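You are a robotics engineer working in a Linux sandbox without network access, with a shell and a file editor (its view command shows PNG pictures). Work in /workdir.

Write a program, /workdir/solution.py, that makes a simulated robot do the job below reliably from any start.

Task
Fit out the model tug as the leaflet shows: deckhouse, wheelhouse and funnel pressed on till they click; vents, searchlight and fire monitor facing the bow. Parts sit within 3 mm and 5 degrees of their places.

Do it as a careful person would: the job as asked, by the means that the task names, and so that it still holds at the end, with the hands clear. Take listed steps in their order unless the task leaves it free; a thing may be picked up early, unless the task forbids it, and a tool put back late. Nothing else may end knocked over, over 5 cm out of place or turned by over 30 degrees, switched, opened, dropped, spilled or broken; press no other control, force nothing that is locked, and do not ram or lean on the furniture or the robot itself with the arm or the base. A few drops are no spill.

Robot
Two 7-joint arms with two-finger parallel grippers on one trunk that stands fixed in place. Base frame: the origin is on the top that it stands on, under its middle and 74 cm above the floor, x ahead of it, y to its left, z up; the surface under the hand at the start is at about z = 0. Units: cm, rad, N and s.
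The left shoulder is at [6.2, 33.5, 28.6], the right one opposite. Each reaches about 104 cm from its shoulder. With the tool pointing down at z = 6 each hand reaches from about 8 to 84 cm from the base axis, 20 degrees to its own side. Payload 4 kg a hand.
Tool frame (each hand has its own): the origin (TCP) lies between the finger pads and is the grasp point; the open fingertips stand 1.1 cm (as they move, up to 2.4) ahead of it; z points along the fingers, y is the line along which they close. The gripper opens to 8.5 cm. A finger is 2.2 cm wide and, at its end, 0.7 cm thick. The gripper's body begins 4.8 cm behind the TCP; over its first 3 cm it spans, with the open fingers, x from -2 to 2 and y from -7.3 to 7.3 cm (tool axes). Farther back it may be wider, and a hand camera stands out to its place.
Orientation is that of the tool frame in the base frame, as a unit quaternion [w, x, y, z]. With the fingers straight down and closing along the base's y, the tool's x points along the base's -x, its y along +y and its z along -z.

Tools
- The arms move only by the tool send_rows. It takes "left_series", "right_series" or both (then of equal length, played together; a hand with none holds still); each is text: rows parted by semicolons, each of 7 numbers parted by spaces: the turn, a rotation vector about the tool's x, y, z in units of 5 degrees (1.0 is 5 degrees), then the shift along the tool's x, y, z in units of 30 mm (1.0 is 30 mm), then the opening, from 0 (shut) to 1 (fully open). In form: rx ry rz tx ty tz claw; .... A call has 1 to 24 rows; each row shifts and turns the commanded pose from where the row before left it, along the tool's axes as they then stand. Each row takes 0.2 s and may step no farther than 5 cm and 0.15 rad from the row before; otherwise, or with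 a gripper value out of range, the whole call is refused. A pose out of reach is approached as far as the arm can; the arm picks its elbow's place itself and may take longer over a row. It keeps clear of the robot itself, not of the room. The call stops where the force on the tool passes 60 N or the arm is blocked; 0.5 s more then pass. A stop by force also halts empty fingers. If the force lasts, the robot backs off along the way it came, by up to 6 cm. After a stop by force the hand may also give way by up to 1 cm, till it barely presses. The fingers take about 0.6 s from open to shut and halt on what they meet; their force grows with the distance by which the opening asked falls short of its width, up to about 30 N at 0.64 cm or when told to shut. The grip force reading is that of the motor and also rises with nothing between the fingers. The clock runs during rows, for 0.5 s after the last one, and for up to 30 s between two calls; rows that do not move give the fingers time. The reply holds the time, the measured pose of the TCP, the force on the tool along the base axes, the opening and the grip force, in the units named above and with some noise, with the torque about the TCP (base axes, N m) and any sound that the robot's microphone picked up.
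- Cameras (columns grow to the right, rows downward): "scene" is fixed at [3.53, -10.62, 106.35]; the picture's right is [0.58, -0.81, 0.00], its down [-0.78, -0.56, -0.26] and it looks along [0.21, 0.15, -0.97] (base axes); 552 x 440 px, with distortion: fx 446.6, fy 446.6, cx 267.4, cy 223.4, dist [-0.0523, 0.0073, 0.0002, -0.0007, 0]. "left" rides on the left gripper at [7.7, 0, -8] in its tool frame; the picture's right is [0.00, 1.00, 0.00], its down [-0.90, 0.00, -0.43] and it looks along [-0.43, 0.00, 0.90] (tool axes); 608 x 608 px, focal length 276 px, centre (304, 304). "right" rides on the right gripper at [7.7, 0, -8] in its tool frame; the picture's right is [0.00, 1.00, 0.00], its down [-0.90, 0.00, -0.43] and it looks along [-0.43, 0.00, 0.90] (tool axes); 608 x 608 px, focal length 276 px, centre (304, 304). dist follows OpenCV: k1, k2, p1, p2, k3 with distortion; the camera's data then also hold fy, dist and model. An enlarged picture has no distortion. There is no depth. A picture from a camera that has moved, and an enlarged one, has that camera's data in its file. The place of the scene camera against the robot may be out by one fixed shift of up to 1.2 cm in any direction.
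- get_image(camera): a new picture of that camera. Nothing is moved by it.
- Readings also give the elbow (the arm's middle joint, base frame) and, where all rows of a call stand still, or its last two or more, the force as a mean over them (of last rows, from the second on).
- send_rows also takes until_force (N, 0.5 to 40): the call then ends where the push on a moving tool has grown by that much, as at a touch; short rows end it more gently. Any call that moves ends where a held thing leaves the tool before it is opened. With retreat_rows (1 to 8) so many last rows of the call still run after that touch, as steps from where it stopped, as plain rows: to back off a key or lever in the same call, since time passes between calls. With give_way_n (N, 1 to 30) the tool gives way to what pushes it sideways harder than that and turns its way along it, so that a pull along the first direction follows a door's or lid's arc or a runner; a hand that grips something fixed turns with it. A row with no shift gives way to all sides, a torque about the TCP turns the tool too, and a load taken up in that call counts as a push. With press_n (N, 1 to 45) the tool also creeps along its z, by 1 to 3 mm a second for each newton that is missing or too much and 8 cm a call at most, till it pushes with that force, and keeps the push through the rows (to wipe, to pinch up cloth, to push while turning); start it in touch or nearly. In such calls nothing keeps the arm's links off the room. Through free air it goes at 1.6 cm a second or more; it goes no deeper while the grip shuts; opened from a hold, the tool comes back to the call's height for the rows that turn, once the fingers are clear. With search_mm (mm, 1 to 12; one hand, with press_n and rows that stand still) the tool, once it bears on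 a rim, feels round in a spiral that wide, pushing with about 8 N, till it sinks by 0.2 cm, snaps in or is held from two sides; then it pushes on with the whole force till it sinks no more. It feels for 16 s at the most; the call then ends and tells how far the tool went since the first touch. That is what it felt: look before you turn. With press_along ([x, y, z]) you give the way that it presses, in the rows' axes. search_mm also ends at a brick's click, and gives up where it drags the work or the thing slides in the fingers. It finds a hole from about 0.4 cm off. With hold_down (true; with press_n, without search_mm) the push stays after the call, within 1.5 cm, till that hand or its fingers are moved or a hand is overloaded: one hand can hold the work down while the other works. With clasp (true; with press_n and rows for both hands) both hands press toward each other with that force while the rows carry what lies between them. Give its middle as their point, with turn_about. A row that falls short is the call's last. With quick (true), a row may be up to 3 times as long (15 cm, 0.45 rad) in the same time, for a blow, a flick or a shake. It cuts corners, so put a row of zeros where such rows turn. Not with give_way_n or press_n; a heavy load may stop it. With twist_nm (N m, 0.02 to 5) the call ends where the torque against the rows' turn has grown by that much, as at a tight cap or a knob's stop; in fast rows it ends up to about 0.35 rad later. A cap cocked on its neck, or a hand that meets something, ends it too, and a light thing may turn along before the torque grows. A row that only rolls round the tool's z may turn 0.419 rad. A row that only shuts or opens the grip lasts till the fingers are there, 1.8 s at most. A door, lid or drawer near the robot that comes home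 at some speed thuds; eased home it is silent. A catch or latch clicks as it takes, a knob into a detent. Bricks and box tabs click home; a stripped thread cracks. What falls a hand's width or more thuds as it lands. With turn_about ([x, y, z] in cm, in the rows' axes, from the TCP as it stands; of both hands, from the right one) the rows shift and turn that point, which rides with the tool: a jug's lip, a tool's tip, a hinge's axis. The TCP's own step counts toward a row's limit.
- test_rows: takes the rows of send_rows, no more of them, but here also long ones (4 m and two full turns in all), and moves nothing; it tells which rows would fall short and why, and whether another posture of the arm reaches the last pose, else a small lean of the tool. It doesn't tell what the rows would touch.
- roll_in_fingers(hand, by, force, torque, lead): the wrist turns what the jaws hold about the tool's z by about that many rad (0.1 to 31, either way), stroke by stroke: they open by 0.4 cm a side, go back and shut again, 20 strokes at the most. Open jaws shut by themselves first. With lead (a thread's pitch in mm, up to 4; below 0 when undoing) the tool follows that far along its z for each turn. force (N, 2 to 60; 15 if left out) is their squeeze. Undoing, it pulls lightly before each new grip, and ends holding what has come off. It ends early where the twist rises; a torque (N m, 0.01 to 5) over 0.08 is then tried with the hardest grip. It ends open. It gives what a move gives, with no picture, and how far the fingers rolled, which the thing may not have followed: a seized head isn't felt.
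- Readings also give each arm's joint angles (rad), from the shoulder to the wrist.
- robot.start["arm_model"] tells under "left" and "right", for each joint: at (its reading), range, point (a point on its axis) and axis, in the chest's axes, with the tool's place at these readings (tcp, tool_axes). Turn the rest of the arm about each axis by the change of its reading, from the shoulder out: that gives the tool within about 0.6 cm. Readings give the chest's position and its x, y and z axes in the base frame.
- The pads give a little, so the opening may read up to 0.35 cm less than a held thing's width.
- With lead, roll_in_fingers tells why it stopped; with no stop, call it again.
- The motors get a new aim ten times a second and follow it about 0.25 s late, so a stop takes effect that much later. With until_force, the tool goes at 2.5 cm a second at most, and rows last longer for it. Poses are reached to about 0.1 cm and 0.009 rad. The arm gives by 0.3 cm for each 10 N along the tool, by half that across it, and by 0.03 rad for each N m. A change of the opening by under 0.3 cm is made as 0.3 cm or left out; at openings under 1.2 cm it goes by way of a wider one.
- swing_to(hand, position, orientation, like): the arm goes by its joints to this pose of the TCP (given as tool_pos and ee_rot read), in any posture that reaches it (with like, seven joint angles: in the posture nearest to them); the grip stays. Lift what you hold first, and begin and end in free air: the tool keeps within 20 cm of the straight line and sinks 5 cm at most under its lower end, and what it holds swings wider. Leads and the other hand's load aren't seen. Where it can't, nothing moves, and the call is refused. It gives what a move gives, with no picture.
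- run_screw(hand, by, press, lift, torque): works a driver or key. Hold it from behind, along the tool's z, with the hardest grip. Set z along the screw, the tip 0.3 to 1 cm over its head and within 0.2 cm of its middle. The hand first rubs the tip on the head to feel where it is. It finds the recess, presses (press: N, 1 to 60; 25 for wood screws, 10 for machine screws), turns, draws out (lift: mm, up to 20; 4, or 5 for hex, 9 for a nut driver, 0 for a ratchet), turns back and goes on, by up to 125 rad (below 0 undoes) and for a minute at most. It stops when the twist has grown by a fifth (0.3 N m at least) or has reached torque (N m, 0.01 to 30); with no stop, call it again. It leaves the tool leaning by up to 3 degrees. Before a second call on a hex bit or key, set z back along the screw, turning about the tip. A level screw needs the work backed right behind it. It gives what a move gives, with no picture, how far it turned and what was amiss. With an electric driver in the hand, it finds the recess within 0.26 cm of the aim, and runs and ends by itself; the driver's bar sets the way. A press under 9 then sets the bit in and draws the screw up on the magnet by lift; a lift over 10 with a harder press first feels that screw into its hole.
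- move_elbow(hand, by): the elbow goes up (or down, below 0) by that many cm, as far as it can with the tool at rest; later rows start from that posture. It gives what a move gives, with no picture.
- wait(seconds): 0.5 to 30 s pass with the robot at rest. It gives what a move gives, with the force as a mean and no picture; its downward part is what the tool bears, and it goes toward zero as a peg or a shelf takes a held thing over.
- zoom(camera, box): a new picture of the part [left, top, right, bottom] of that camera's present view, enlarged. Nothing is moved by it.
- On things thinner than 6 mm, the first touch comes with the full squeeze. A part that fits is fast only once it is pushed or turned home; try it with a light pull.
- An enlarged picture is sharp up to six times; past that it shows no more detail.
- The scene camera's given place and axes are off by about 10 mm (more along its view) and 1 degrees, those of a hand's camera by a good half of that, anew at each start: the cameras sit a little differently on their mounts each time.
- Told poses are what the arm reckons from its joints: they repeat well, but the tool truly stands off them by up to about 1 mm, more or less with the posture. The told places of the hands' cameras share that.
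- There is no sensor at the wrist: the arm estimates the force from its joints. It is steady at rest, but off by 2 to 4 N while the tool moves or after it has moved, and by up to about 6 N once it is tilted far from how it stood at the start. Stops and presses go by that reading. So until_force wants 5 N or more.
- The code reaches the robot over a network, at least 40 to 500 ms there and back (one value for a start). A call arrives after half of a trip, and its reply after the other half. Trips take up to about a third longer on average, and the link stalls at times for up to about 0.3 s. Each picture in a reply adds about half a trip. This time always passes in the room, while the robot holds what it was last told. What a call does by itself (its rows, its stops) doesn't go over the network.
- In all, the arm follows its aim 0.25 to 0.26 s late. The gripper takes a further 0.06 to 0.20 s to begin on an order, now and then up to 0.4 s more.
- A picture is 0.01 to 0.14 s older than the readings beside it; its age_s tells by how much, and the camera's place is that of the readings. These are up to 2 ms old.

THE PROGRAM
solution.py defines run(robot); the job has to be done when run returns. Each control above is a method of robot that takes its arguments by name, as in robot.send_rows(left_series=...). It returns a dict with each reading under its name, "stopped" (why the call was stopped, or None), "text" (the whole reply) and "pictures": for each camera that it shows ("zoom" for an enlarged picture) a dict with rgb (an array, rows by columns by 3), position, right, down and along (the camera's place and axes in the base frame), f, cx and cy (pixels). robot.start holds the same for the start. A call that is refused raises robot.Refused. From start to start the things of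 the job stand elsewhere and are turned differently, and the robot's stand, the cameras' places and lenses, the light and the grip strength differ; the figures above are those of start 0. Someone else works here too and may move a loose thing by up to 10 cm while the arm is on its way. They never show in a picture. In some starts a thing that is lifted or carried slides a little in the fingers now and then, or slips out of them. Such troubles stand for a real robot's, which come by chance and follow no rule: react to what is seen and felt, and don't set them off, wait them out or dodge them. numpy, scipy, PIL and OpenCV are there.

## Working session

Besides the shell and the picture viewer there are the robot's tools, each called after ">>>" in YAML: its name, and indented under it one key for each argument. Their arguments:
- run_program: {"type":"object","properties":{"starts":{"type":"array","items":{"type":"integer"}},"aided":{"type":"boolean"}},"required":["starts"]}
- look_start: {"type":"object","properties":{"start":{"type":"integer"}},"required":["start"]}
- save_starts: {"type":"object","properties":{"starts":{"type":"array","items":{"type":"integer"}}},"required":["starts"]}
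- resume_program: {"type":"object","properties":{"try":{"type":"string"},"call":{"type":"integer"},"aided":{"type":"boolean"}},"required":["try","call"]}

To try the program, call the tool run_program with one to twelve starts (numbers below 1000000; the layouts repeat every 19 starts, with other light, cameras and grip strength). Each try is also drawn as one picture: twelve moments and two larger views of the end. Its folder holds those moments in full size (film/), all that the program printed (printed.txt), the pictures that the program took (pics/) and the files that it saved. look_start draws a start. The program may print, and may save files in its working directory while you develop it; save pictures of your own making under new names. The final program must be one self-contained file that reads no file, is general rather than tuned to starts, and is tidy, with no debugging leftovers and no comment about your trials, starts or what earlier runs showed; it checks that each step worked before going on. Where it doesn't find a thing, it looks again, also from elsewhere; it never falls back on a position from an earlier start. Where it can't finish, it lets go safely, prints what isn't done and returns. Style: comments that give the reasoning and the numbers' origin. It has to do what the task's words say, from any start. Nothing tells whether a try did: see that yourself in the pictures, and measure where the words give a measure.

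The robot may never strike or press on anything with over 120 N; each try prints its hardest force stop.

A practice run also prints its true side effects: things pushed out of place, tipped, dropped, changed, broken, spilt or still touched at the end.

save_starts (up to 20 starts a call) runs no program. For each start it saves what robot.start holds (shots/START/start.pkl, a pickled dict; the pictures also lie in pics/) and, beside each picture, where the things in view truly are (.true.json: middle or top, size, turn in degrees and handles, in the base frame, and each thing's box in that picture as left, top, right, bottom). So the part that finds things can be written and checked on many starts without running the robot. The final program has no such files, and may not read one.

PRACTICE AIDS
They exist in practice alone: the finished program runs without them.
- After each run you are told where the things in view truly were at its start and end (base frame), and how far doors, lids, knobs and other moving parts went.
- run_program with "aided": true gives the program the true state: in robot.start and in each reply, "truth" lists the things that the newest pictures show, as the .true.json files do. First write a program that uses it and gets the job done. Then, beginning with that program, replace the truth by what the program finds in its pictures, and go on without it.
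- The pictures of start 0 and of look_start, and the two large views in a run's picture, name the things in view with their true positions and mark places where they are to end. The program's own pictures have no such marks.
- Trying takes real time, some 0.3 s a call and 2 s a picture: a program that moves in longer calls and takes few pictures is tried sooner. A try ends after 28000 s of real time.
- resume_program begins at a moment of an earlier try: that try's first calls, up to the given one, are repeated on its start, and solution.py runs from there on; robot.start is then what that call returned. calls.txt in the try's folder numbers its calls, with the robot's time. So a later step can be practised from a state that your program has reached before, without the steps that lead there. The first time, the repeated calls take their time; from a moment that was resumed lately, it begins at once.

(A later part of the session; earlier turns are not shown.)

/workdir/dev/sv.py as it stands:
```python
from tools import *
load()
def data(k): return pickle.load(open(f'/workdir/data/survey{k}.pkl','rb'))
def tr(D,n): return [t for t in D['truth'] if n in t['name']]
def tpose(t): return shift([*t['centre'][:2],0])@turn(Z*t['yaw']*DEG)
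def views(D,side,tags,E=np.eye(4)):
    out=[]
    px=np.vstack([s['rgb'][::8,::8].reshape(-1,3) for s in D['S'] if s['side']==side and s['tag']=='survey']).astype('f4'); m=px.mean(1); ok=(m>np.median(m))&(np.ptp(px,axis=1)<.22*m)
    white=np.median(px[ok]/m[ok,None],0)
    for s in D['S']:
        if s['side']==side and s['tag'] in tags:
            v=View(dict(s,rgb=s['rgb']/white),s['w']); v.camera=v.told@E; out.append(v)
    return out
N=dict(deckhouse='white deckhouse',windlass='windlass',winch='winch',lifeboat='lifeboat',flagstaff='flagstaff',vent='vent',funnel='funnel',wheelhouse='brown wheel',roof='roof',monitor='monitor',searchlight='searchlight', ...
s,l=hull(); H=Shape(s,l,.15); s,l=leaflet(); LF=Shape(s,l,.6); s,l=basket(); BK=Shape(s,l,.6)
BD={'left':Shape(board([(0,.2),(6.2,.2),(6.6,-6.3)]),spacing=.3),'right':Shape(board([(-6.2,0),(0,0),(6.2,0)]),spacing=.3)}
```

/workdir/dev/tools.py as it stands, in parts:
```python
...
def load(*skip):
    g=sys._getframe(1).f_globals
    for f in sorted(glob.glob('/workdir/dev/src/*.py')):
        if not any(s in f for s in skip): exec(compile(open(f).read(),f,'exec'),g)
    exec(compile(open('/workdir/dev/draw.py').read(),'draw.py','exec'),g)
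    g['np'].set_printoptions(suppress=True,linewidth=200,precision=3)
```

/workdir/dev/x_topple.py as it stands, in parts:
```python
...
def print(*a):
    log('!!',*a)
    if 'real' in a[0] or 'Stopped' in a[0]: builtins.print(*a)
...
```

```bash
cd /workdir/dev; cat src/50_arm.py src/70_scout.py
```

```text
# ---------------------------------------------------------------- arms

class Setback(Exception):
    """A step did not work."""


def wrapped(angles):
    return (angles + np.pi) % (2 * np.pi) - np.pi


def between(first, second, share):
    pose = turn(share * turn_between(first, second)) @ first
    pose[:3, 3] = first[:3, 3] + share * (second[:3, 3] - first[:3, 3])
    return pose


def steps_along(poses, length, swing):
    """The poses after the first, with more between them so that no step is longer or turns more than given."""
    steps = []
    for first, second in zip(poses, poses[1:]):
        count = max(norm(second[:3, 3] - first[:3, 3]) / length, norm(turn_between(first, second)) / swing, 1)
        steps += [between(first, second, share) for share in np.linspace(0, 1, int(np.ceil(count)) + 1)[1:]]
    return steps


def thinned(route):
    """At most nine poses of a route, with its first and last stretch: for asking the robot about it."""
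    return [route[i] for i in np.unique(np.linspace(0, len(route) - 2, 8).round().astype(int))] + route[-1:]


def stitched(tiles):
    """One picture from overlapping enlargements of one view. Each has its own exposure."""
    centres = np.array([(tile["cx"], tile["cy"]) for tile in tiles])
    corners = centres.max(0) - centres
    side = len(tiles[0]["rgb"])
    size = tuple(int(n) + side for n in corners.max(0))
    ramp = np.minimum(np.arange(1, side + 1), np.arange(side, 0, -1)).astype(np.float32)
    total, weights = np.zeros((size[1], size[0], 3), np.float32), np.full((size[1], size[0], 1), 1e-9, np.float32)
    for tile, corner in zip(tiles, corners):
        move = np.column_stack([np.eye(2), corner])
        rgb = cv2.warpAffine(np.asarray(tile["rgb"], np.float32), move, size, borderMode=cv2.BORDER_REPLICATE)
        weight = cv2.warpAffine(np.outer(ramp, ramp), move, size)[..., None]
        shared = (np.minimum(weight, weights) > 1)[..., 0]
        if shared.any():
            rgb *= (total[shared] / weights[shared]).sum(0) / (rgb[shared].sum(0) + 1)
        total += rgb * weight
        weights += weight
    return dict(tiles[0], rgb=total / weights, cx=centres[:, 0].max(), cy=centres[:, 1].max())


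class Arm:
    UPPER_ARM, FOREARM, HAND = 42.1, 31.4, 31.0  # between the joints of the robot's arm model

    def __init__(self, robot, side):
        self.robot, self.side = robot, side
        self.sign = 1 if side == "left" else -1
        joints = np.array(robot.start["arm_model"][side]["point"]) + robot.start["chest position"]
        self.shoulder = np.append(joints[0, :2], joints[1, 2])
        self.lens = robot.start["pictures"][side]
        self.mount_error = np.eye(4)
        self.biases = []  # by which the told places of the camera disagreed with those of the tool
        # The camera's colour cast is that of the light, nearly grey pixels: mostly the table.
        pixels = np.asarray(self.lens["rgb"], np.float32)[::4, ::4].reshape(-1, 3) + 1
        pixels = pixels[pixels.mean(1) >= np.median(pixels.mean(1))]
        pixels /= pixels.mean(1, keepdims=True)
        self.white = np.median(pixels[np.ptp(pixels, axis=1) <= max(0.22, np.ptp(pixels, axis=1).min())], axis=0)
        self.clicks = 0
        self.read(robot.start)
        self.opening = min(self.width, FULLY_OPEN)

    def read(self, reply):
        self.reply = reply
        self.pose = shift(reply[self.side + "_tool_pos"])
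        self.pose[:3, :3] = Rotation.from_quat(np.roll(reply[self.side + "_ee_rot"], -1)).as_matrix()
        self.width = reply[self.side + "_grip_width"]
        self.clicks += "snap" in reply["text"].partition("heard:")[2].split("\n")[0]

    def wrist(self, pose):
        return pose[:3, 3] - self.HAND * pose[:3, 2] - self.shoulder

    def posture(self, pose):
        """The joint angles for a pose, with the elbow straight above the line from shoulder to wrist."""
        x, y, z = self.wrist(pose)
        upper, fore = self.UPPER_ARM, self.FOREARM
        elbow = np.arccos(np.clip((x * x + y * y + z * z - upper ** 2 - fore ** 2) / (2 * upper * fore), -1, 1))
        lean = np.arctan2(np.hypot(x, y), z) - np.arctan2(fore * np.sin(elbow), upper + fore * np.cos(elbow))
        heading = np.arctan2(y, x)
        hand = turn(-Y * (lean + elbow)) @ turn(-Z * heading) @ pose
        twist, bend = np.arctan2(hand[1, 2], hand[0, 2]), np.arccos(np.clip(hand[2, 2], -1, 1))
        roll = np.arctan2(hand[0, 1] - hand[1, 0], -hand[0, 0] - hand[1, 1])
        return np.array([-heading, lean, 0, elbow, twist, bend, wrapped(roll - twist)]) * ([self.sign, 1] * 4)[:7]

    def has_room(self, pose):
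        """Whether the elbow can bend to this pose, and the wrist stays off the arm's foot, the walls and the shelf."""
        reach = self.wrist(pose)
        x, y, z = reach + self.shoulder
        return (25 < norm(reach) < 71 and norm(reach[:2]) > 24.5 - 0.55 * reach[2]  # 25 cm is at the elbow's stop
                and x < BACK_WALL - 7 and y > RIGHT_WALL + 9 and (z < SHELF[1] - 8 or x < SHELF[0] - 8))

    def droop(self, pose):
        """By what angle the hand hangs down from the forearm's line.

        A wrist that passes through straight comes out bent backwards, with the forearm twisted to its
        stop. From then on it forces the elbow sideways, so poses and routes keep the hand hanging.
        """
        twist, bend = self.posture(pose)[4:6]
        return bend * np.cos(twist)

    def bent_backwards(self):
        return self.reply[self.side + "_joint angles"][5] < 0

    def strain(self, pose):
        """A cost for a pose: the last joint near its stop at 3.05, the forearm twisted, or the elbow near the wall."""
        twist, _, roll = self.posture(pose)[4:]
        joints = 0.05 * abs(roll) + 3 * max(abs(roll) - 2.6, 0) + 0.3 * twist ** 2
        return joints + 0.15 * max(RIGHT_WALL + 16 - (self.wrist(pose) + self.shoulder)[1], 0)

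    def series(self, poses):
        """The rows, as the robot takes them, that lead from where the tool is through these poses."""
        rows = []
        for before, pose in zip([self.pose] + poses, poses):
            step = inv(before) @ pose
            row = [*turn_between(np.eye(4), step) / (5 * DEG), *step[:3, 3] / 3, self.opening / FULLY_OPEN]
            rows.append(" ".join(f"{number:.5f}" for number in row))
        return {self.side + "_series": "; ".join(rows)}

    def reaches(self, poses):
        try:
            return "fall short" not in self.robot.test_rows(**self.series(poses))["text"]
        except self.robot.Refused:
            return False

    def go(self, poses, speed=20.0, rest=0, **feeling):
        """Go straight from pose to pose (cm/s) and rest for some rows. Tells whether nothing stopped that."""
        steps = steps_along([self.pose] + poses, 0.2 * speed, min(0.14, 0.012 * speed))
        steps += ([self.pose] + steps)[-1:] * rest
        for first in range(0, len(steps), 24):
            self.read(self.robot.send_rows(**self.series(steps[first:first + 24]), **feeling))
            if self.reply["stopped"]:
                return False
        return True

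    def follow(self, ways, speed):
        """Go along the first of some routes that the joints allow. Tells whether there is one."""
        route = next((route for route in ways if self.reaches(thinned(route))), [])
        for first in range(0, len(route), 4):
            if not self.go(route[first:first + 4], speed, rest=1):
                raise Setback(f"the {self.side} hand was stopped on its way")
            self.raise_elbow()
        return bool(route)

    def distance(self, pose):
        return norm((pose - self.pose)[:3, 3])

    def trim(self, pose, tolerance):
        """Go exactly to a near pose. The arm ignores changes under 0.1 cm, so it comes down onto it by a longer step."""
        for _ in range(4):
            if self.distance(pose) > tolerance or norm(turn_between(self.pose, pose)) > 0.006:
                self.go([shift(0.4 * Z) @ pose, pose], 10, rest=1)

    def grip(self, opening):
        self.opening = min(opening, FULLY_OPEN)
        self.go([], rest=3)

    def press_down(self, force, rows, **feeling):
        self.go([], rest=rows, press_n=force, press_along=(-self.pose[2, :3]).tolist(), **feeling)

    def raise_elbow(self):
        """Left to itself the elbow wanders sideways, in the end as far as the wall."""
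        sideways = unit(np.cross(self.wrist(self.pose), Z))
        if abs((self.reply[self.side + "_elbow"] - self.shoulder) @ sideways) > 4:
            self.read(self.robot.move_elbow(hand=self.side, by=15))

    def swing(self, pose):
        """Go by the joints, into the posture with the elbow up, where it is clear of the room."""
        quaternion = np.roll(Rotation.from_matrix(pose[:3, :3]).as_quat(), 1)
        self.read(self.robot.swing_to(hand=self.side, position=pose[:3, 3].tolist(),
                                      orientation=quaternion.tolist(), like=self.posture(pose).clip(-3, 3).tolist()))

    def look(self, points, detail=0.0):
        """A view of the region round some points: one enlargement, or several for a detail in pixels per cm."""
        seen = apply(inv(self.pose @ MOUNT @ self.mount_error), points)
        full = len(self.lens["rgb"])
        pixels = np.clip(full / 2 + self.lens["f"] * seen[:, :2] / np.maximum(seen[:, 2:], 1), 0, full)
        low, high = pixels.min(0), pixels.max(0)
        side = min((high - low).max() + 1, full * self.lens["f"] / max(seen[:, 2].mean() * detail, 1))
        side = int(np.clip(side, full / 6 + 1, full))  # sharp up to six times
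        counts = np.ceil(np.maximum(high - low - side, 0) / (0.92 * side)).astype(int) + 1
        slack = np.maximum(side - (high - low), 0) / 2
        corners = grid(*map(np.linspace, low - slack, high + slack - side, counts)).clip(0, full - side).astype(int)
        tiles = [self.robot.zoom(camera=self.side, box=[left, top, left + side, top + side])["pictures"]["zoom"]
                 for left, top in corners.tolist()]
        picture = stitched(tiles)
        self.biases.append(picture["position"] - (self.pose @ MOUNT)[:3, 3])
        picture.update(rgb=picture["rgb"] / self.white, position=picture["position"] - np.median(self.biases, axis=0))
        view = View(picture, np.clip(self.width, 0, FULLY_OPEN))
        view.camera = view.told @ self.mount_error
        return view
# ---------------------------------------------------------------- getting about and looking

# Where the camera stands (x, y for the left hand) and which way it lies from the fingers while
# it surveys its half of the table. Four headings let the camera's own errors be told apart.
STATIONS = [(32, 37, 90), (40, 22, 0), (32, 14, -90), (22, 22, -170)]
PARK = (31, 47, 90)
LOOSE = [0.25] * 3 + [6 * DEG] * 3  # the spread of a loose part's pose after the search
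WAIST = 1.8  # about the height of a loose part's middle
FROM_AFAR = 0.27  # the share of its outline that makes a part worth a closer look


class ShipMoved(Setback):
    """A step did not work, and the ship may not be where it is thought to be."""


class Scout:
    """Moves the hands over the bench, and keeps what is known of it up to date."""

    def __init__(self, robot):
        self.bench = Bench()
        self.arms = [Arm(robot, "right"), Arm(robot, "left")]
        self.active = None  # the arm that is not parked
        self.calibrated = []  # the arms whose cameras are known
        self.surveys = Counter()

    @staticmethod
    def station(arm, x, y, way, height):
        return upright_tool((x, y * arm.sign, height), way * DEG * arm.sign) @ shift(-MOUNT[0, 3] * X)

    def unfold(self):
        """A shelf hangs over the far side of the table: both wrists come out from under it before they rise."""
        for arm in self.arms:
            arm.go([shift((31 - arm.pose[0, 3], 26 * arm.sign - arm.pose[1, 3], 0)) @ arm.pose])
        for arm in self.arms:
            arm.swing(self.station(arm, *PARK, 32))

    @staticmethod
    def above(arm, spot):
        """An upright pose as nearly over a spot as the arm has room for, with the camera outward."""
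        outward = (spot - arm.shoulder)[:2]
        over = np.clip(arm.shoulder[:2] + unit(outward) * max(norm(outward), 22), (20, RIGHT_WALL + 19), (44, 55))
        return upright_tool((*over, 22), np.arctan2(outward[1], outward[0]))

    def travel(self, arm, end):
        """Take an empty hand to a pose, with its wrist the right way round."""
        if arm.bent_backwards():  # with the hand nearly in line with the forearm, it takes only a small swing to mend that
            spot = (48, 33 * arm.sign, 24)
            self.cross_over(arm, about(spot, turn(-Y * 28 * DEG)) @ upright_tool(spot, np.pi / 2))
            arm.swing(arm.pose)
        self.cross_over(arm, end)

    def cross_over(self, arm, end):
        """Take an empty hand over everything to a pose."""
        skyline, hand = self.bench.skyline(EMPTY_FLOOR), gripper(FULLY_OPEN).cloud
        ways = list(routes(arm, arm.pose, end, skyline, hand))
        if not ways:  # a hand that leans towards a wall has to rise and come upright first
            arm.go([upright_tool(self.above(arm, arm.pose[:3, 3])[:3, 3], heading(arm.pose))], 10)
            ways = list(routes(arm, arm.pose, end, skyline, hand))
        if not ways:
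            raise Setback(f"the {arm.side} arm finds no way")
        if not arm.follow(ways, 22):
            # The wrist has wound itself up. A swing may sink by 5 cm, so it is made high up.
            arm.go([shift(max(27 - arm.pose[2, 3], 0) * Z) @ arm.pose])
            arm.swing(shift(max(27 - end[2, 3], 0) * Z) @ end)
            if not arm.follow([[arm.pose, end]], 22):
                raise Setback(f"the {arm.side} arm falls short")

    def use(self, arm):
        """Only one arm is over the table's middle at a time."""
        if self.active not in (arm, None):
            self.travel(self.active, self.station(self.active, *PARK, 32))
        self.active = arm
        return arm

    def arms_for(self, spot):
        """The arms, the nearer one first."""
        return sorted(self.arms, key=lambda arm: norm(arm.shoulder - spot) - 12 * (arm is self.active))

    def survey(self, arm):
        """Four views of an arm's half of the table. When they have to be taken again, it is from other places."""
        arm.opening, views, again = FULLY_OPEN, [], self.surveys[arm] % 3
        self.surveys[arm] += 1
        for x, y, way in STATIONS:
            self.travel(self.use(arm), self.station(arm, x - 1.5 * again, y, way + 10 * again, 36 - 1.5 * again))
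            views.append(arm.look(box((8, 55), sorted((-16 * arm.sign, 55 * arm.sign)), 0), 16))
        return views

    def overlook(self, spot, *regions):
        """Two views of each region (points and the detail wanted), from above a spot to its left and right."""
        arm = self.use(self.arms_for(spot)[0])
        poses = [self.above(arm, spot) @ shift(aside * Y) for aside in (-8, 8)]
        arm.opening, skyline, views = FULLY_OPEN, self.bench.skyline(EMPTY_FLOOR), []
        for pose in sorted(poses, key=arm.distance):
            cloud = apply(pose, gripper(FULLY_OPEN).cloud)
            self.travel(arm, shift(np.clip((skyline[Bench.cells(cloud)] - cloud[:, 2]).max(), 0, 4.5) * Z) @ pose)
            views.append([arm.look(*region) for region in regions])
        return list(zip(*views))

    # ------------------------------------------------------------ the big things

    def find_upright(self, thing, views, spot):
        self.bench.stage(views, thing, *self.bench.parts)
        poses = [settle_level(thing.shape, views, pose, 0.5, 2 * DEG, [0.8, 0.5, 0.3])
                 for pose in search_upright(thing.shape, views, np.array(spot))]
        thing.pose = max(poses, key=lambda pose: sum(support(thing.shape, views, pose)[1:3]))

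    def circle_ship(self, arm):
        """Three near views of the whole hull."""
        hull, views = self.bench.hull, []
        over = hull.pose[:3, 3] + max(20, self.bench.ship_top() + 4) * Z
        for way in (-140, -20, 100):
            self.travel(arm, upright_tool(over, way * DEG * arm.sign) @ shift(-2.5 * X))
            views.append(arm.look(apply(hull.pose, hull.shape.corners)))
        return views

    def get_bearings(self, arm):
        """Find how this hand's camera sits, the big things, and the parts on its side."""
        bench, views = self.bench, self.survey(arm)
        board, middle = bench.boards[arm.side], np.array([32, 28 * arm.sign, WAIST])

        # The board's plain outline is caught from afar, though the views disagree by up to 3 cm at first.
        def trial(pose):
            error, (pose,) = calibrate(views, [(board.shape, pose)], np.eye(4), [2.5, 2, 1.5, 1, 0.6, 0.3])
            return support(board.shape, views, pose).outline, error

        guesses = [search_upright(board.shape, [view], middle)[0] for view in views]
        arm.mount_error = trial(max(guesses, key=lambda pose: trial(pose)[0]))[1]
        for thing, spot in ((bench.hull, (28, 0, 0)), (board, middle), (bench.leaflet, (58, 0, 0)), (bench.basket, (42, 58, 0))):
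            if (thing.pose is None or thing is bench.hull) and spot[1] * arm.sign >= 0:
                self.find_upright(thing, views, spot)
        near = self.circle_ship(arm)
        bench.stage(views, *bench.things())
        arm.mount_error, (bench.hull.pose, board.pose) = calibrate(
            views + near, [(bench.hull.shape, bench.hull.pose), (board.shape, board.pose)], arm.mount_error,
            [0.8, 0.5, 0.3, 0.2, 0.15])
        if not all(convincing(support(bench.hull.shape, some, bench.hull.pose), 0.4) for some in (views, near[-1:])):
            raise Setback("the hull is not made out")
        self.calibrated.append(arm)
        self.find_parts(views, middle, 26, [part for part in bench.parts if part.pose is None and part.side == arm.side])

    def see_ship(self, views, spot):
        """Make the ship's pose exact near a spot. Tells whether the views show it about where it was."""
        bench = self.bench
        members = [(bench.hull.shape, np.eye(4))] + [(part.shape, part.aboard) for part in bench.fitted()]
        before, pivot = bench.hull.pose, apply(inv(bench.hull.pose), spot)

        def place(x):
            return [inv(view.camera) @ nudged(before, x, pivot) @ aboard for view in views for _, aboard in members]

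        def attempt(swing):
            pose = nudged(before, fit([(shape, view) for view in views for shape, _ in members], place,
                                      [0.2, 0.2, 1e-3, 1e-4, 1e-4, swing], [0.4, 0.25, 0.12, 0.07], 900), pivot)
            evidence = [support(shape, views, pose @ aboard) for shape, aboard in members]
            weights = [each.shown * shape.radius + 1e-6 for each, (shape, _) in zip(evidence, members)]
            return np.average([each.outline for each in evidence], weights=weights), pose

        # A close view tells the heading less well than the survey did, so that is kept unless the view is against it.
        bench.stage(views)
        kept, swung = attempt(1e-5), attempt(DEG)
        outline, pose = swung if swung[0] > kept[0] + 0.08 else kept
        if outline > 0.4:
            bench.move_ship(pose)
        return outline > 0.4

    def find_ship(self):
        """Find the ship anew. Only views of all of it from several sides tell bow from stern."""
        bench, hull, views = self.bench, self.bench.hull, self.survey(self.active)
        self.find_upright(hull, views, hull.centre)
        bench.move_ship(hull.pose)
        views += self.circle_ship(self.active)
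        bench.stage(views)
        bench.move_ship(settle_level(hull.shape, views, hull.pose, 0.3, DEG, [0.5, 0.3, 0.2, 0.15]))

    def visit_ship(self, part):
        """Two views of a fitted part, with the ship's pose made sure."""
        (views,) = self.overlook(part.centre, (part.surroundings(2.5), 0))
        if not self.see_ship(views, part.centre):
            self.find_ship()
            (views,) = self.overlook(part.centre, (part.surroundings(2.5), 0))
            self.see_ship(views, part.centre)
        return views

    # ------------------------------------------------------------ the parts

    def find_part(self, part, views, spots, outline, masked=False):
        """Look for a part near some spots, with or without what lies beneath masked out."""
        ground = self.bench.beneath(spots[0])
        self.bench.stage(views, part, *(thing for thing, _ in ground if not masked))
        poses = [*search(part.shape, views, spots, ground, 6), *([] if part.pose is None else [part.pose])]
        self.bench.stage(views, part)
        poses = np.array([settle(part.shape, views, pose, LOOSE, [0.3, 0.2, 0.12]) for pose in poses])
        pose, evidence = likeliest(part.shape, views, poses[over_ground(part.shape, poses, ground) > -0.25])
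        part.pose = self.at_rest(part, views, pose) if convincing(evidence, outline) else None

    def at_rest(self, part, views, pose):
        """The pose made more exact by knowing that the part lies on something level."""
        centre = apply(pose, part.shape.centre)
        if angle(pose[:3, 2], Z) < (6 if part.rolls else 2.5) * DEG:
            pose = about(centre, tip_onto(pose[:3, 2], Z)) @ pose
        lowest = apply(pose, part.shape.corners)[:, 2].min()
        level = min([0, *(level for _, level in self.bench.beneath(centre))], key=lambda level: abs(level - lowest))
        if abs(level - lowest) < 0.35:
            pose = shift((level - lowest) * Z) @ pose
        return settle_level(part.shape, views, pose, 0.2, 3 * DEG, [0.2, 0.1])

    def find_parts(self, views, middle, reach, parts):
        """Look for parts all over a region: the conspicuous ones first, so that they mislead no other search."""
        for count, outline, masked in ((7, 0.38, True), (14, FROM_AFAR, False)):
            for part in sorted(parts, key=lambda part: -len(part.shape.skin)):
                if part.pose is None:
                    self.bench.stage(views, *(thing for thing, _ in self.bench.beneath(middle) if not masked))
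                    self.find_part(part, views, likely_spots(part.shape, views, middle, reach, count), outline, masked)

    def check_neighbours(self, part, views):
        """Make sure that the things round a part are still in their places."""
        bench = self.bench
        for thing in [bench.hull, *bench.boards.values(), *(other for other in bench.loose() if other is not part)]:
            bench.stage(views)
            evidence = support(thing.shape, views, settle_level(thing.shape, views, thing.pose, 0.1, DEG, [0.3, 0.2]))
            if evidence.shown < 0.5 or convincing(evidence, FROM_AFAR):
                continue
            if thing is bench.hull:
                self.find_ship()
            elif thing in bench.parts:
                thing.lose(thing.centre)
            else:
                self.find_upright(thing, views, thing.centre)

    def confirm(self, part):
        """Look closely at where a part is thought to be. Tells whether it is there."""
        spot = part.centre
        close, wide = self.overlook(spot, (part.surroundings(3), 0), (spot + box(15, 15, 0), 18))
        self.check_neighbours(part, wide)
        self.find_part(part, close, [spot], 0.45)
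        if part.pose is None:
            part.lose(spot if part.lost_at is None else part.lost_at)
            self.find_parts(wide, np.append(spot[:2], WAIST), 13, [part])
            return False
        part.lost_at = None
        return True

    def hiding_places(self, part):
        """The middles of the regions to search for a part, nearest first to where it was lost or should have been."""
        spot = self.bench.boards[part.side].centre if part.lost_at is None else part.lost_at
        on_deck = apply(self.bench.hull.pose, np.array([(-8, 0, DECK + 1), (8, 0, DECK + 1), (0, 0, UPPER_DECK + 1)]))
        middles = [np.append(spot[:2], WAIST), *on_deck, *grid((20, 42), range(-44, 45, 22), [WAIST])]
        return sorted(middles, key=lambda middle: norm((middle - spot)[:2]))

    def locate(self, part):
        """Make sure of a loose part's pose, and search for it if it is not where it was."""
        def confirmed():  # a look that fails may turn the part up near by, which takes a second one
            return any(part.pose is not None and self.confirm(part) for _ in range(2))

        if confirmed():
            return
        for middle in self.hiding_places(part):
            part.pose = None
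            self.find_parts(*self.overlook(middle, (middle + box(17, 17, 0), 25)), middle, 15, [part])
            if confirmed():
                return
        part.pose = None
        raise Setback(f"the {part.name} is nowhere to be seen")
```

```bash
cd /workdir/runs/025_start279; ls | grep -v "^v" ; sed -n 655,672p calls.txt | cut -c1-200; grep -n -B12 -A3 "WIDE 668" log.txt | cut -c1-420; grep -l WIDE ../02[1-5]*/log.txt
```

```text
calls.txt
film
film.png
log.txt
printed.txt
rec.pkl
solution.py
655 935.4 s move_elbow
656 935.8 s zoom
657 937.5 s send_rows
658 939.0 s send_rows
659 940.3 s send_rows
660 942.1 s send_rows
661 944.0 s send_rows
662 944.4 s zoom
663 947.5 s send_rows
664 947.9 s test_rows
665 949.9 s send_rows
666 953.4 s send_rows
667 954.5 s move_elbow
668 957.1 s send_rows
669 958.5 s send_rows
670 960.4 s send_rows
671 961.9 s send_rows
672 962.3 s test_rows
179-  others boar67/96 wind61/77 roof75/97 sear68/58 mast61/75
180-  found fire monitor v[99, 101] 4:76/90/100 low 0.09 c=[ 32.   -38.09   0.54] t93 y-134 TRUE d=[ 0.1  0.1 -0.1] t93 y-134
181-PLAN aside fire monitor right 3s at 1260s #648 final=False w=1.10 y=[ 0.97 -0.23  0.  ] tip=[0.09 0.38 0.32] lean 0->0 spare 1.5 take=[ 31.68 -37.02   2.65] leave=[ 31.2  -37.24   2.65]
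182-PLAN  fire monitor right 4s at 1260s #648 final=False w=1.10 y=[ 0.97 -0.23  0.  ] tip=[0.09 0.38 0.32] lean 0->0 spare 1.5 take=[ 31.68 -37.02   2.65] leave=[ 31.2  -37.24   2.65]
183-   elbow right [12.69, -30.8, 70.06] 
184-   elbow right [13.8, -28.79, 69.71] 
185-   elbow right [25.19, -32.9, 66.0] 
186-  take fire monitor v[103] 4:83/92/100 c=[ 32.01 -38.01   0.45] t93 y-134 TRUE d=[ 0.1  0.  -0.1] t93 y-134
187-   go grip #660 t=942  p=[ 31.71 -36.97   2.67] F=[-1.  0.  2.] w=1.15 
188-!! The fire monitor has slid in the fingers.
189-  grip v104 66 81 81 83 68 81 83 69 80 [-0.01  0.   -0.14] [-12.6  -0.3  -0.7] w=1.15 t93 y-134 TRUE d=[ 0.1 -0.   0. ] t93 y-133
190-   elbow right [18.6, -46.61, 66.28] 
191:   WIDE 668 [17.28, -54.6, 62.9] [31.49, -37.24, 5.48] [-1.058, 0.63, -0.892, 2.529, 1.323, 0.291, -1.744]
192-   go lay #668 t=957 until_force=5 p=[ 31.49 -37.24   5.48] F=[0. 1. 2.] w=1.15 the right upper arm leant on something, up to 148 N hardest press of base, trunk or arm so far: 139 N stops so far: 1 stopped in row 6 (right hand): the arm was blocked (upper arm on something outside); the commanded pose is now the measured one
193-   WIDE 669 [17.28, -54.6, 62.9] [31.8, -37.41, 5.63] [-1.058, 0.63, -0.913, 2.529, 1.375, 0.314, -1.803]
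194-   go lay #669 t=958 until_force=8 p=[ 31.8  -37.41   5.63] F=[2. 0. 2.] w=1.15 the right upper arm leant on something, up to 59 N hardest press of base, trunk or arm so far: 139 N stops so far: 2 stopped in row 3 (right hand): the arm was blocked (upper arm on something outside); the commanded pose is now the measured one
../022_start274/log.txt
../022_start275/log.txt
../022_start278/log.txt
../023_start293/log.txt
../024_start275/log.txt
../024_start293/log.txt
../025_start275/log.txt
../025_start279/log.txt
```

```bash
cd /workdir/runs; for f in $(grep -l WIDE 02[1-5]*/log.txt); do echo $f; grep -B1 WIDE $f | grep -E "WIDE|elbow" | head -8 | cut -c1-140; done; python3 - <<'E'
import pickle,glob
f=sorted(glob.glob('/workdir/shots/*/start.pkl'))[0]
s=pickle.load(open(f,'rb')); print(s['arm_model']['right']['range'], s['arm_model']['left']['range'])
E
```

```text
022_start274/log.txt
   elbow right [25.51, -42.8, 64.6] 
   WIDE 1143 [30.52, -56.3, 53.61] [45.66, -28.89, 14.51] [-0.737, 0.944, -0.88, 1.553, -3.06, -1.274, 2.026]
   elbow right [30.51, -56.22, 53.7] 
   WIDE 1145 [32.3, -58.7, 48.99] [45.93, -28.85, 8.9] [-0.752, 1.077, -0.939, 1.581, -2.904, -1.178, 1.965]
   WIDE 1147 [31.21, -59.72, 49.1] [45.98, -28.7, 11.98] [-0.792, 1.073, -1.054, 1.567, -2.857, -1.243, 1.878]
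   WIDE 1149 [30.89, -59.01, 50.38] [45.97, -28.02, 14.25] [-0.784, 1.038, -1.098, 1.56, -2.852, -1.278, 1.85]
   WIDE 1151 [27.3, -59.1, 53.79] [45.8, -31.02, 17.55] [-0.855, 0.941, -1.314, 1.656, -2.59, -1.3, 2.1]
   elbow right [25.81, -48.1, 62.51] 
022_start275/log.txt
   WIDE 1 [11.0, -50.2, 66.69] [30.97, -25.98, 32.1] [-1.206, 0.45, -1.979, 1.897, 0.421, 1.443, 2.274]
022_start278/log.txt
   WIDE 1 [13.11, -51.11, 65.88] [30.96, -25.95, 28.36] [-1.122, 0.492, -1.909, 1.995, 0.482, 1.347, 2.201]
023_start293/log.txt
   elbow right [23.18, -36.11, 66.9] 
   WIDE 1411 [27.91, -48.6, 60.9] [44.63, -25.86, 17.05] [-0.597, 0.702, -0.588, 1.695, -0.237, 1.164, 1.77]
   elbow right [28.59, -43.49, 62.5] 
   WIDE 1413 [35.82, -52.29, 51.2] [44.91, -28.25, 4.86] [-0.559, 1.011, -0.368, 1.634, -0.356, 1.122, 2.489]
   WIDE 1416 [36.8, -49.8, 51.79] [44.89, -27.95, 4.62] [-0.483, 0.991, -0.253, 1.641, -0.45, 1.145, 2.573]
   WIDE 1417 [37.41, -49.49, 51.2] [44.44, -27.07, 3.67] [-0.468, 1.007, -0.255, 1.653, -0.45, 1.119, 2.571]
   WIDE 1418 [37.2, -49.6, 51.51] [44.42, -26.89, 3.58] [-0.473, 1.0, -0.26, 1.672, -0.459, 1.094, 2.578]
   WIDE 1419 [37.3, -49.7, 51.19] [44.41, -26.93, 3.53] [-0.476, 1.007, -0.262, 1.665, -0.457, 1.101, 2.58]
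024_start275/log.txt
   WIDE 1 [11.1, -50.2, 66.69] [30.97, -26.05, 32.09] [-1.204, 0.454, -1.976, 1.895, 0.421, 1.445, 2.276]
   elbow right [35.39, -40.4, 57.71] 
   WIDE 678 [35.8, -48.12, 54.2] [45.07, -25.94, 6.23] [-0.452, 0.922, -0.394, 1.653, -0.262, 1.075, -0.738]
024_start293/log.txt
   elbow right [26.31, -41.17, 64.5] 
   WIDE 747 [29.82, -48.19, 59.81] [42.98, -41.28, 16.39] [-0.546, 0.742, -0.536, 1.484, 0.251, 1.484, 2.36]
   elbow right [30.51, -43.4, 61.2] 
   WIDE 749 [35.89, -50.8, 52.2] [42.72, -42.87, 4.4] [-0.518, 0.981, -0.45, 1.48, 0.312, 1.33, 2.852]
   WIDE 754 [36.92, -47.9, 52.99] [41.9, -42.62, 3.05] [-0.431, 0.956, -0.279, 1.522, 0.195, 1.255, 2.95]
   WIDE 755 [36.61, -49.11, 52.59] [41.93, -42.55, 3.07] [-0.468, 0.97, -0.351, 1.52, 0.25, 1.267, 2.904]
   WIDE 756 [36.32, -50.38, 52.09] [41.96, -42.72, 3.03] [-0.504, 0.984, -0.414, 1.515, 0.297, 1.279, 2.866]
   WIDE 757 [36.29, -50.31, 52.11] [41.88, -42.62, 3.06] [-0.503, 0.983, -0.414, 1.518, 0.297, 1.278, 2.862]
025_start275/log.txt
   WIDE 1 [11.0, -50.2, 66.69] [31.0, -26.05, 32.08] [-1.208, 0.452, -1.979, 1.897, 0.422, 1.443, 2.276]
025_start279/log.txt
   elbow right [18.6, -46.61, 66.28] 
   WIDE 668 [17.28, -54.6, 62.9] [31.49, -37.24, 5.48] [-1.058, 0.63, -0.892, 2.529, 1.323, 0.291, -1.744]
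   WIDE 669 [17.28, -54.6, 62.9] [31.8, -37.41, 5.63] [-1.058, 0.63, -0.913, 2.529, 1.375, 0.314, -1.803]
   WIDE 670 [17.41, -54.6, 62.8] [31.71, -37.32, 5.53] [-1.052, 0.632, -0.908, 2.532, 1.388, 0.312, -1.806]
   WIDE 671 [15.61, -54.59, 63.41] [31.71, -37.38, 6.78] [-1.115, 0.609, -0.998, 2.522, 1.246, 0.354, -1.677]
   WIDE 673 [15.4, -54.62, 63.49] [31.8, -37.14, 7.15] [-1.124, 0.606, -1.031, 2.519, 1.22, 0.374, -1.658]
   WIDE 675 [14.49, -54.61, 63.69] [31.9, -37.04, 7.88] [-1.157, 0.599, -1.089, 2.513, 1.173, 0.401, -1.614]
   WIDE 677 [13.4, -54.61, 63.91] [31.96, -36.98, 8.83] [-1.203, 0.586, -1.161, 2.503, 1.108, 0.438, -1.553]
[[-3.05433, 3.05433], [-2.19911, 2.19911], [-3.05433, 3.05433], [0.03491, 2.53073], [-3.05433, 3.05433], [-2.04204, 2.04204], [-3.05433, 3.05433]] [[-3.05433, 3.05433], [-2.19911, 2.19911], [-3.05433, 3.05433], [0.03491, 2.53073], [-3.05433, 3.05433], [-2.04204, 2.04204], [-3.05433, 3.05433]]
```

```bash
cd /workdir/runs; cat 02[1-5]*/log.txt | grep "elbow right" | sed 's/.*\[//; s/\].*//' | awk -F, '{b=int(($2+33.5)/2+100.5)-100; c[b]++} END{for(k in c) print k*2, c[k]}' | sort -n; cat 02[1-5]*/log.txt | grep -E "^ +elbow" | sed 's/.*\]//' | sort | uniq -c; cat /workdir/dev/x_tw.py; cat /workdir/dev/src/25_robot.py
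```

```text
-26 1
-22 2
-20 1
-16 3
-14 6
-12 5
-10 21
-8 14
-6 19
-4 82
-2 77
0 51
2 50
4 59
6 69
8 72
10 59
12 49
14 38
16 37
18 39
20 28
22 29
24 17
26 9
28 6
30 5
32 3
34 3
   1659  
SEEN=set()
@wrap(None,'inspect')
def _(old,s,p):
    global MOST_TURN
    MOST_TURN=(0.9 if p.rolls and not p.clicks and p.name not in SEEN else 3)*DEG; SEEN.add(p.name); old(s,p)
# ---------------------------------------------------------------- the robot's own shape

# The hand camera in the tool frame, as the robot's description gives it.
MOUNT = frame(Y, unit(np.array([-0.902, 0, -0.431])), unit(np.array([-0.431, 0, 0.902])), (7.7, 0, -8))
DOWN = frame(-X, Y, -Z)
FULLY_OPEN, PAD_HALF_WIDTH, PAD_LENGTH = 8.5, 1.1, 3.8
BACK_WALL, RIGHT_WALL = 67, -59  # x and y that the hands keep within: the room's walls lie just beyond
SHELF = (43.5, 66)  # x of the front and z of the underside of the shelf on the back wall


def fingertip(opening):
    """How far the fingertips stand ahead of the TCP: they swing on 5.7 cm links, from 2.4 to 1.1 cm."""
    return np.sqrt(5.7 ** 2 - (opening / 2 - 0.63) ** 2) - 3.3


@lru_cache(None)
def hand_body():
    """Palm, wrist and camera in the tool frame: from the description, and as the other hand's camera shows them."""
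    solids = [np.vstack([box(1.5, 1.8, (-5, -4.8)), box(2.0, 4.4, (-11, -7.5))]), rod((0, 0, -9.8), (0, 0, -35), 4.3, 12),
              box((-6.0, -3.0), 2.1, (-12.5, -8.0)), box((3.5, 9.4), 4.8, (-17.5, -13.2)),
              apply(MOUNT, box(1.6, 1.6, (-3.2, -0.2)))]
    return Shape([(None, points) for points in solids], spacing=0.5)


@lru_cache(None)
def gripper(opening, whole=True):
    """The hand, or its fingers alone."""
    y, z = opening / 2, fingertip(opening)
    swing = opening / FULLY_OPEN
    knuckle = box(1.45, (y, y + 3.2), (z - 5.9, z - 4.3))
    elbow = box(1.6, (4.0, 6.2 + 1.1 * swing), (-7.3 - 2.1 * swing, -6.0 - 2.1 * swing))
    finger = [box(PAD_HALF_WIDTH, (y, y + 0.7), (z - PAD_LENGTH, z)), box(0.8, (y + 0.6, y + 1.32), (z - 4.4, z - 0.6)),
              np.vstack([knuckle, box(1.4, (y, y + 1.4), (z - 4.3, z - 3.7))]), np.vstack([knuckle, elbow]),
              np.vstack([box(2.0, (y, y + 1.4), (z - 6, z - 5.5)), box(2.0, (0.6, 2.0), (-8.5, -7.5))])]
    body = hand_body().solids if whole else []
    return Shape(both_sides([(None, points) for points in finger]) + [(None, points) for points in body], spacing=0.5)


def post():
    """The scene camera's post between the arms, in the base frame."""
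    solids = [rod((-2, 0, 0), (-2, 0, 7), 5.3, 12), box((-12, 6.4), 2.9, (6.5, 11.2)), rod((-2, 0, 10), (-8, 0, 60), 2.3, 12)]
    return Shape([(None, points) for points in solids], spacing=0.5)


def feet():
    """The columns on which the arms stand, in the base frame."""
    return Shape(both_sides([(None, rod((6, 33, 0), (6, 33, 34), 5.5, 12))]), spacing=0.5)
```

```bash
cd /workdir/dev; ./lg 025_start293 200 | grep -E "PLAN|found flag|MOVED|LAY|RESULT" | sed -n '14,40p' | cut -c1-200; ./lg 025_start275 200 | grep -B9 -m1 "RESULT monitor: .the fire"; grep -n "def board" -A12 src/20_models.py; grep -n "def flagstaff" -A8 src/20_models.py; grep -n "^BOARD\|^DECK" src/*.py; cat p6.py
```

```text
 found flagstaff v[43, 45] 10:84/91/100 low 0.98 c=[31.07 30.01 1.44] t96 y156 TRUE d=[0 0.1 -0.1] t96 y156
PLAN flagstaff left 3s at 596s #307 final=False w=1.07 y=[-1. -0.04 0] tip=[0.01 -0.32 0.85] lean 56->40 spare 1.5 take=[30.37 30.17 3.25] leave=[29.87 16.75 2.68]
 found flagstaff v[50, 52] 6:80/95/100 low 0.07 c=[28.01 16.01 2.81] t0 y94 TRUE d=[0 0 -0.1] t0 y94
PLAN flagstaff left 4s at 671s #354 final=True w=1.08 y=[0 1. 0.] tip=[0.8 0 0.45] lean 0->0 spare 1.5 take=[27.91 17.48 2.85] leave=[42. 2.26 9.05]
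RESULT agstaff: (0,0) (48,47 s0 d0.48) [f slipped out of the fingers] (24,24) (56,40 s0 d0.00) UP
 found flagstaff v[54, 56] 6:80/96/100 low 0.10 c=[28.01 16.02 2.84] t0 y94 TRUE d=[0 0 -0.1] t0 y94
LAY flagstaff
 ** MOVED #392 flagstaff [34.1, 18.0, 2.7] y30 t48 -> [34.5, 20.1, 0.9] y-50 t92
 found flagstaff v[61, 63] 7:67/91/100 low 0.17 c=[34.55 20.19 1.01] t92 y-49 TRUE d=[0 -0.1 -0.1] t92 y-50
PLAN aside flagstaff left 48s at 807s #410 None
PLAN flagstaff left 48s at 807s #410 None
PLAN aside flagstaff right 44s at 883s #415 None
PLAN flagstaff right 44s at 883s #415 None
PLAN aside port vent left 6s at 929s #437 final=False w=1.41 y=[-0.98 0.18 0.] tip=[0.03 -0.47 2.68] lean 0->0 spare 1.5 take=[42.76 19.29 2.56] leave=[30.42 16. 2.56]
 ** MOVED #459 cowl vent [30.1, 16.9, 1.0] y20 t90 -> [30.0, 16.9, 0.6] y21 t89
 found flagstaff v[72, 74] 10:81/91/100 low 0.10 c=[34.56 20.17 0.95] t92 y-50 TRUE d=[-0.1 -0.1 -0.1] t92 y-50
PLAN aside flagstaff left 46s at 1024s #476 None
PLAN flagstaff left 47s at 1024s #476 None
PLAN aside flagstaff right 51s at 1100s #480 None
PLAN flagstaff right 51s at 1100s #480 None
PLAN aside port vent left 3s at 1157s #502 final=False w=3.18 y=[0 0 1.] tip=[0.3 -0.3 1.59] lean 8->8 spare 1.5 take=[30.57 17.21 2.66] leave=[30.61 16.92 2.66]
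 found flagstaff v[83, 85] 9:80/91/100 low 0.10 c=[34.55 20.18 0.95] t92 y-50 TRUE d=[0 -0.1 -0.1] t92 y-50
PLAN aside flagstaff left 45s at 1289s #564 None
PLAN flagstaff left 45s at 1289s #564 None
PLAN aside flagstaff right 44s at 1361s #568 None
PLAN flagstaff right 44s at 1361s #568 None
PLAN aside port vent left 3s at 1412s #590 final=False w=3.18 y=[0 0 1.] tip=[0.3 -0.3 1.59] lean 8->8 spare 1.5 take=[30.99 16.83 2.7] leave=[30.6 16.88 2.7]
LAY fire monitor
 take fire monitor v[98] 5:86/93/100 c=[37.98 -24.04 2.16] t0 y-90 TRUE d=[0 -0.1 0.] t0 y-90
 go grip #625 t=719 p=[38.4 -24.05 3.95] F=[0 2. 2.] w=2.2 
 grip v99 66 67 [-0.09 0.08 0.06] [0 0 0.] w=2.2 t0 y-90 TRUE d=[0.2 0 0.1] t3 y-90
!! The fire monitor has slid in the fingers.
 grip v100 8 10 9 9 13 5 12 9 21 [0 0 0.] [0 0 0.] w=1.76 t48 y30 TRUE d=[0.4 -0.3 0.7] t51 y11
 go lay #642 t=749 until_force=5 p=[38.52 -23.93 3.56] F=[2. -1. 2.] w=1.76 
 ** MOVED #643 red fire monitor [38.2, -24.3, 2.5] y-90 t26 -> [38.3, -24.8, 2.2] y-86 t0
 go grip #643 t=750 p=[38.52 -23.93 3.56] F=[2. -1. 2.] w=3.83 
RESULT monitor: [the fire monitor is not in the fingers as it should be]
148:def board(pegs):
149-    """It goes on below the table, so that nothing can be thought to lie under it."""
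150-    return ([("wood", box(9.97, 10.97, (0, BOARD - 0.02))), (None, box(9.9, 10.9, (-3, 0.8)))] + label()
151-            + [peg(x, y, BOARD, 0.25, 0.7, "wood") for x, y in pegs])
152-
153-
154-def leaflet():
155-    """It leans back on a stand. From over the table only its lowest row of pictures is seen."""
156-    def on_sheet(*points):
157-        return np.array([(across, -9.65 + 0.579 * up, 0.816 * up) for across, up in points])
158-
159-    def sheet(top):
160-        corners = on_sheet((-21, 0.3), (21, 0.3), (21, top), (-21, top))
63:def flagstaff():
64-    return [("white", turned([(0.54, 0), (0.54, 1.3), (0.16, 1.5)])),
65-            ("white", turned([(0.15, 1.3), (0.12, 5.2)], sides=12)),
66-            ("white", turned([(0.21, 5.28), (0.11, 5.48)], sides=12)),
67-            ("blue", box((-1.9, -0.05), 0.03, (3.78, 5.1))), ("white", box((-1.35, -0.65), 0.06, (4.21, 4.7)))]
68-
69-
70-def vent():
71-    cowl = [(0.05, -0.6), (0.35, -0.48), (0.57, -0.2), (0.67, 0.27), (0.75, 0.7)]
src/20_models.py:13:DECK = 6.2  # the deck's height over the table
src/20_models.py:14:BOARD = 0.9  # the thickness of the boards
from p1 import *
def stable(p,rng):
    c=p.shape.skin.mean(0); d=unit(rng.normal(size=3)*(1,1,.1))
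    for _ in range(300):
        t=unit(d+.04*rng.normal(size=(30,3))); t=np.vstack([t,d]); d=t[((p.shape.corners-c)@t.T).max(0).argmin()]
    return -d
rng=np.random.default_rng(int(sys.argv[1]))
for i in map(int,sys.argv[2:]):
    k=rng.integers(19); setup(k); p=b.parts[i]
    for q in b.parts[:i]: q.aboard=q.seats[0]
    b.move_ship(b.hull.pose)
    for _ in range(200):
        c=p.centre*(1,1,0)+(loc:=np.append(rng.uniform(-8,8,2),0))
        up=stable(p,rng); Rm=(turn(Z*rng.uniform(0,7))@tip_onto(up,Z))[:3,:3]
        p.pose=resting(p.shape,Rm[None],c,[.9*(.5<b.heights(p)[b.cells(c[None])][0]<1)])[0]
        if gap(p.shape,shift(.15*Z)@p.pose,b.things(p))>0.02: break
    line=f'{k} {p.name} {up.round(1)}'; t=time.time()
    for it in range(5):
        for arm in sorted(arms.values(),key=lambda a:norm(a.shoulder-p.centre)):
            if m:=plan(b,arm,p): break
        if m is None: line+=' NONE'; break
        lv=.88*(b.heights(p)[b.cells(m.target[None,:3,3])][0]>.5)
        line+=f' ({lean(p.pose@m.grip.tool)/DEG:.0f},{lean(m.target@m.grip.tool)/DEG:.0f})'
        if m.target[2,2]>.5:
            line+=f' short {angle(m.target[:3,2],Z)/DEG:.0f} drop {apply(m.target,p.shape.corners)[:,2].min()-lv:.2f} w {m.grip.width:.2f} y {m.grip.tool[:3,1].round(1)} tip {apply(m.grip.tool,fingertip(m.grip.width)*Z).round(2)} cost {m.grip.cost:.1f} clear {clearance(p,m.grip,p.pose[2,:3]):.2f}'; break
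        p.pose=resting(p.shape,m.target[None,:3,:3],apply(m.target,p.shape.centre),[lv])[0]
    print(line,f'{time.time()-t:.0f}s',flush=True)
```

```bash
cd /workdir/dev; cat p1.py; cat mont.py | head -20; OMP_NUM_THREADS=1 python3 - <<'E'
import cv2,numpy as np
ims=[cv2.resize(cv2.imread(f'/workdir/runs/{r}/v{n:03d}.jpg'),(450,450)) for r,n in (('025_start293',61),('025_start293',63),('025_start266',84),('025_start275',135))]
cv2.imwrite('/tmp/a.png',np.hstack(ims))
E
```

```text
from sv import *
C=pickle.load(open('cal19.pkl','rb')); F=pickle.load(open('furn.pkl','rb'))
class R: start=pickle.load(open(glob.glob('/workdir/shots/*/start.pkl')[0],'rb'))
Arm.reaches=lambda s,p:True
arms={s:Arm(R,s) for s in ('left','right')}
b=Bench()
def setup(k):
    b.hull.pose=C[k,'left'][1]; b.leaflet.pose=F[k,'left','leaf']; b.basket.pose=F[k,'left','basket']
    for s in arms: b.boards[s].pose=F[k,s,'board']; arms[s].pose=upright_tool((31,25*arms[s].sign,22),0)
    f=pickle.load(open(f'/workdir/data/found{k}.pkl','rb'))
    for p in b.parts:
        i=[i for i,x in enumerate(f) if x[0] in p.name][0]; T=f.pop(i)[2]; p.aboard=None
        c=apply(T,p.shape.centre); Rm=T[:3,:3]
        if angle(T[:3,2],Z)<6*DEG: Rm=(tip_onto(T[:3,2],Z)@T)[:3,:3]
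        p.pose=resting(p.shape,Rm[None],c,[0 if apply(T,p.shape.corners)[:,2].min()<.45 else .9])[0]
if __name__=='__main__':
  for k in map(int,sys.argv[1:]):
    setup(k); line=f'{k}: '; t0=time.time()
    for p in b.parts:
        line+=f'{p.name[:5]}'
        for it in range(4):
            arm=arms['left' if p.centre[1]>0 else 'right']; t1=time.time()
            m=plan(b,arm,p); tl=angle(p.pose[:3,2],Z)/DEG
            if tl>5: line+=f'<{tl:.0f}>'
            if m is None: line+=' NONE!!'; break
            ax='xyz'[np.abs(m.grip.tool[:3,1]).argmax()]+'~'*int(np.abs(m.grip.tool[:3,1]).max()<.99)
            line+=f'({ax}{lean(p.pose@m.grip.tool)/DEG:.0f},{lean(m.target@m.grip.tool)/DEG:.0f}'+{1.5:'',.9:'t',.5:'T'}[m.spare]+(f" d{d:.1f}" if (d:=apply(m.target,p.shape.corners)[:,2].min()%.88)>.05 and d<.87 and not m.final else '')+(f' {time.time()-t1:.0f}s' if time.time()-t1>8 else '')+')'
            p.pose=m.target if m.final else resting(p.shape,(tip_onto(m.target[:3,2],Z)@m.target if m.target[2,2]>.7 else m.target)[None,:3,:3],apply(m.target,p.shape.centre),[.9*(b.heights(p)[b.cells(m.target[None,:3,3])][0]>.5)])[0]
            if m.final: break
        p.aboard=p.seats[0]; b.move_ship(b.hull.pose); line+=' '
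    print(line.replace('0,0)',')'),f'{time.time()-t0:.0f}s',flush=True)
import cv2,numpy as np,pickle,sys
def montage(ims,cols,size=None,out='/tmp/a.png',labels=None):
    ims=[np.ascontiguousarray(i) for i in ims]
    if size: ims=[cv2.resize(i,(size,size),interpolation=cv2.INTER_AREA if size<i.shape[0] else cv2.INTER_CUBIC) for i in ims]
    if labels:
        for i,l in zip(ims,labels): cv2.putText(i,str(l),(3,16),0,0.5,(255,0,255),1,cv2.LINE_AA)
    while len(ims)%cols: ims.append(ims[0]*0)
    cv2.imwrite(out,np.vstack([np.hstack(ims[i:i+cols]) for i in range(0,len(ims),cols)])[...,::-1])
```

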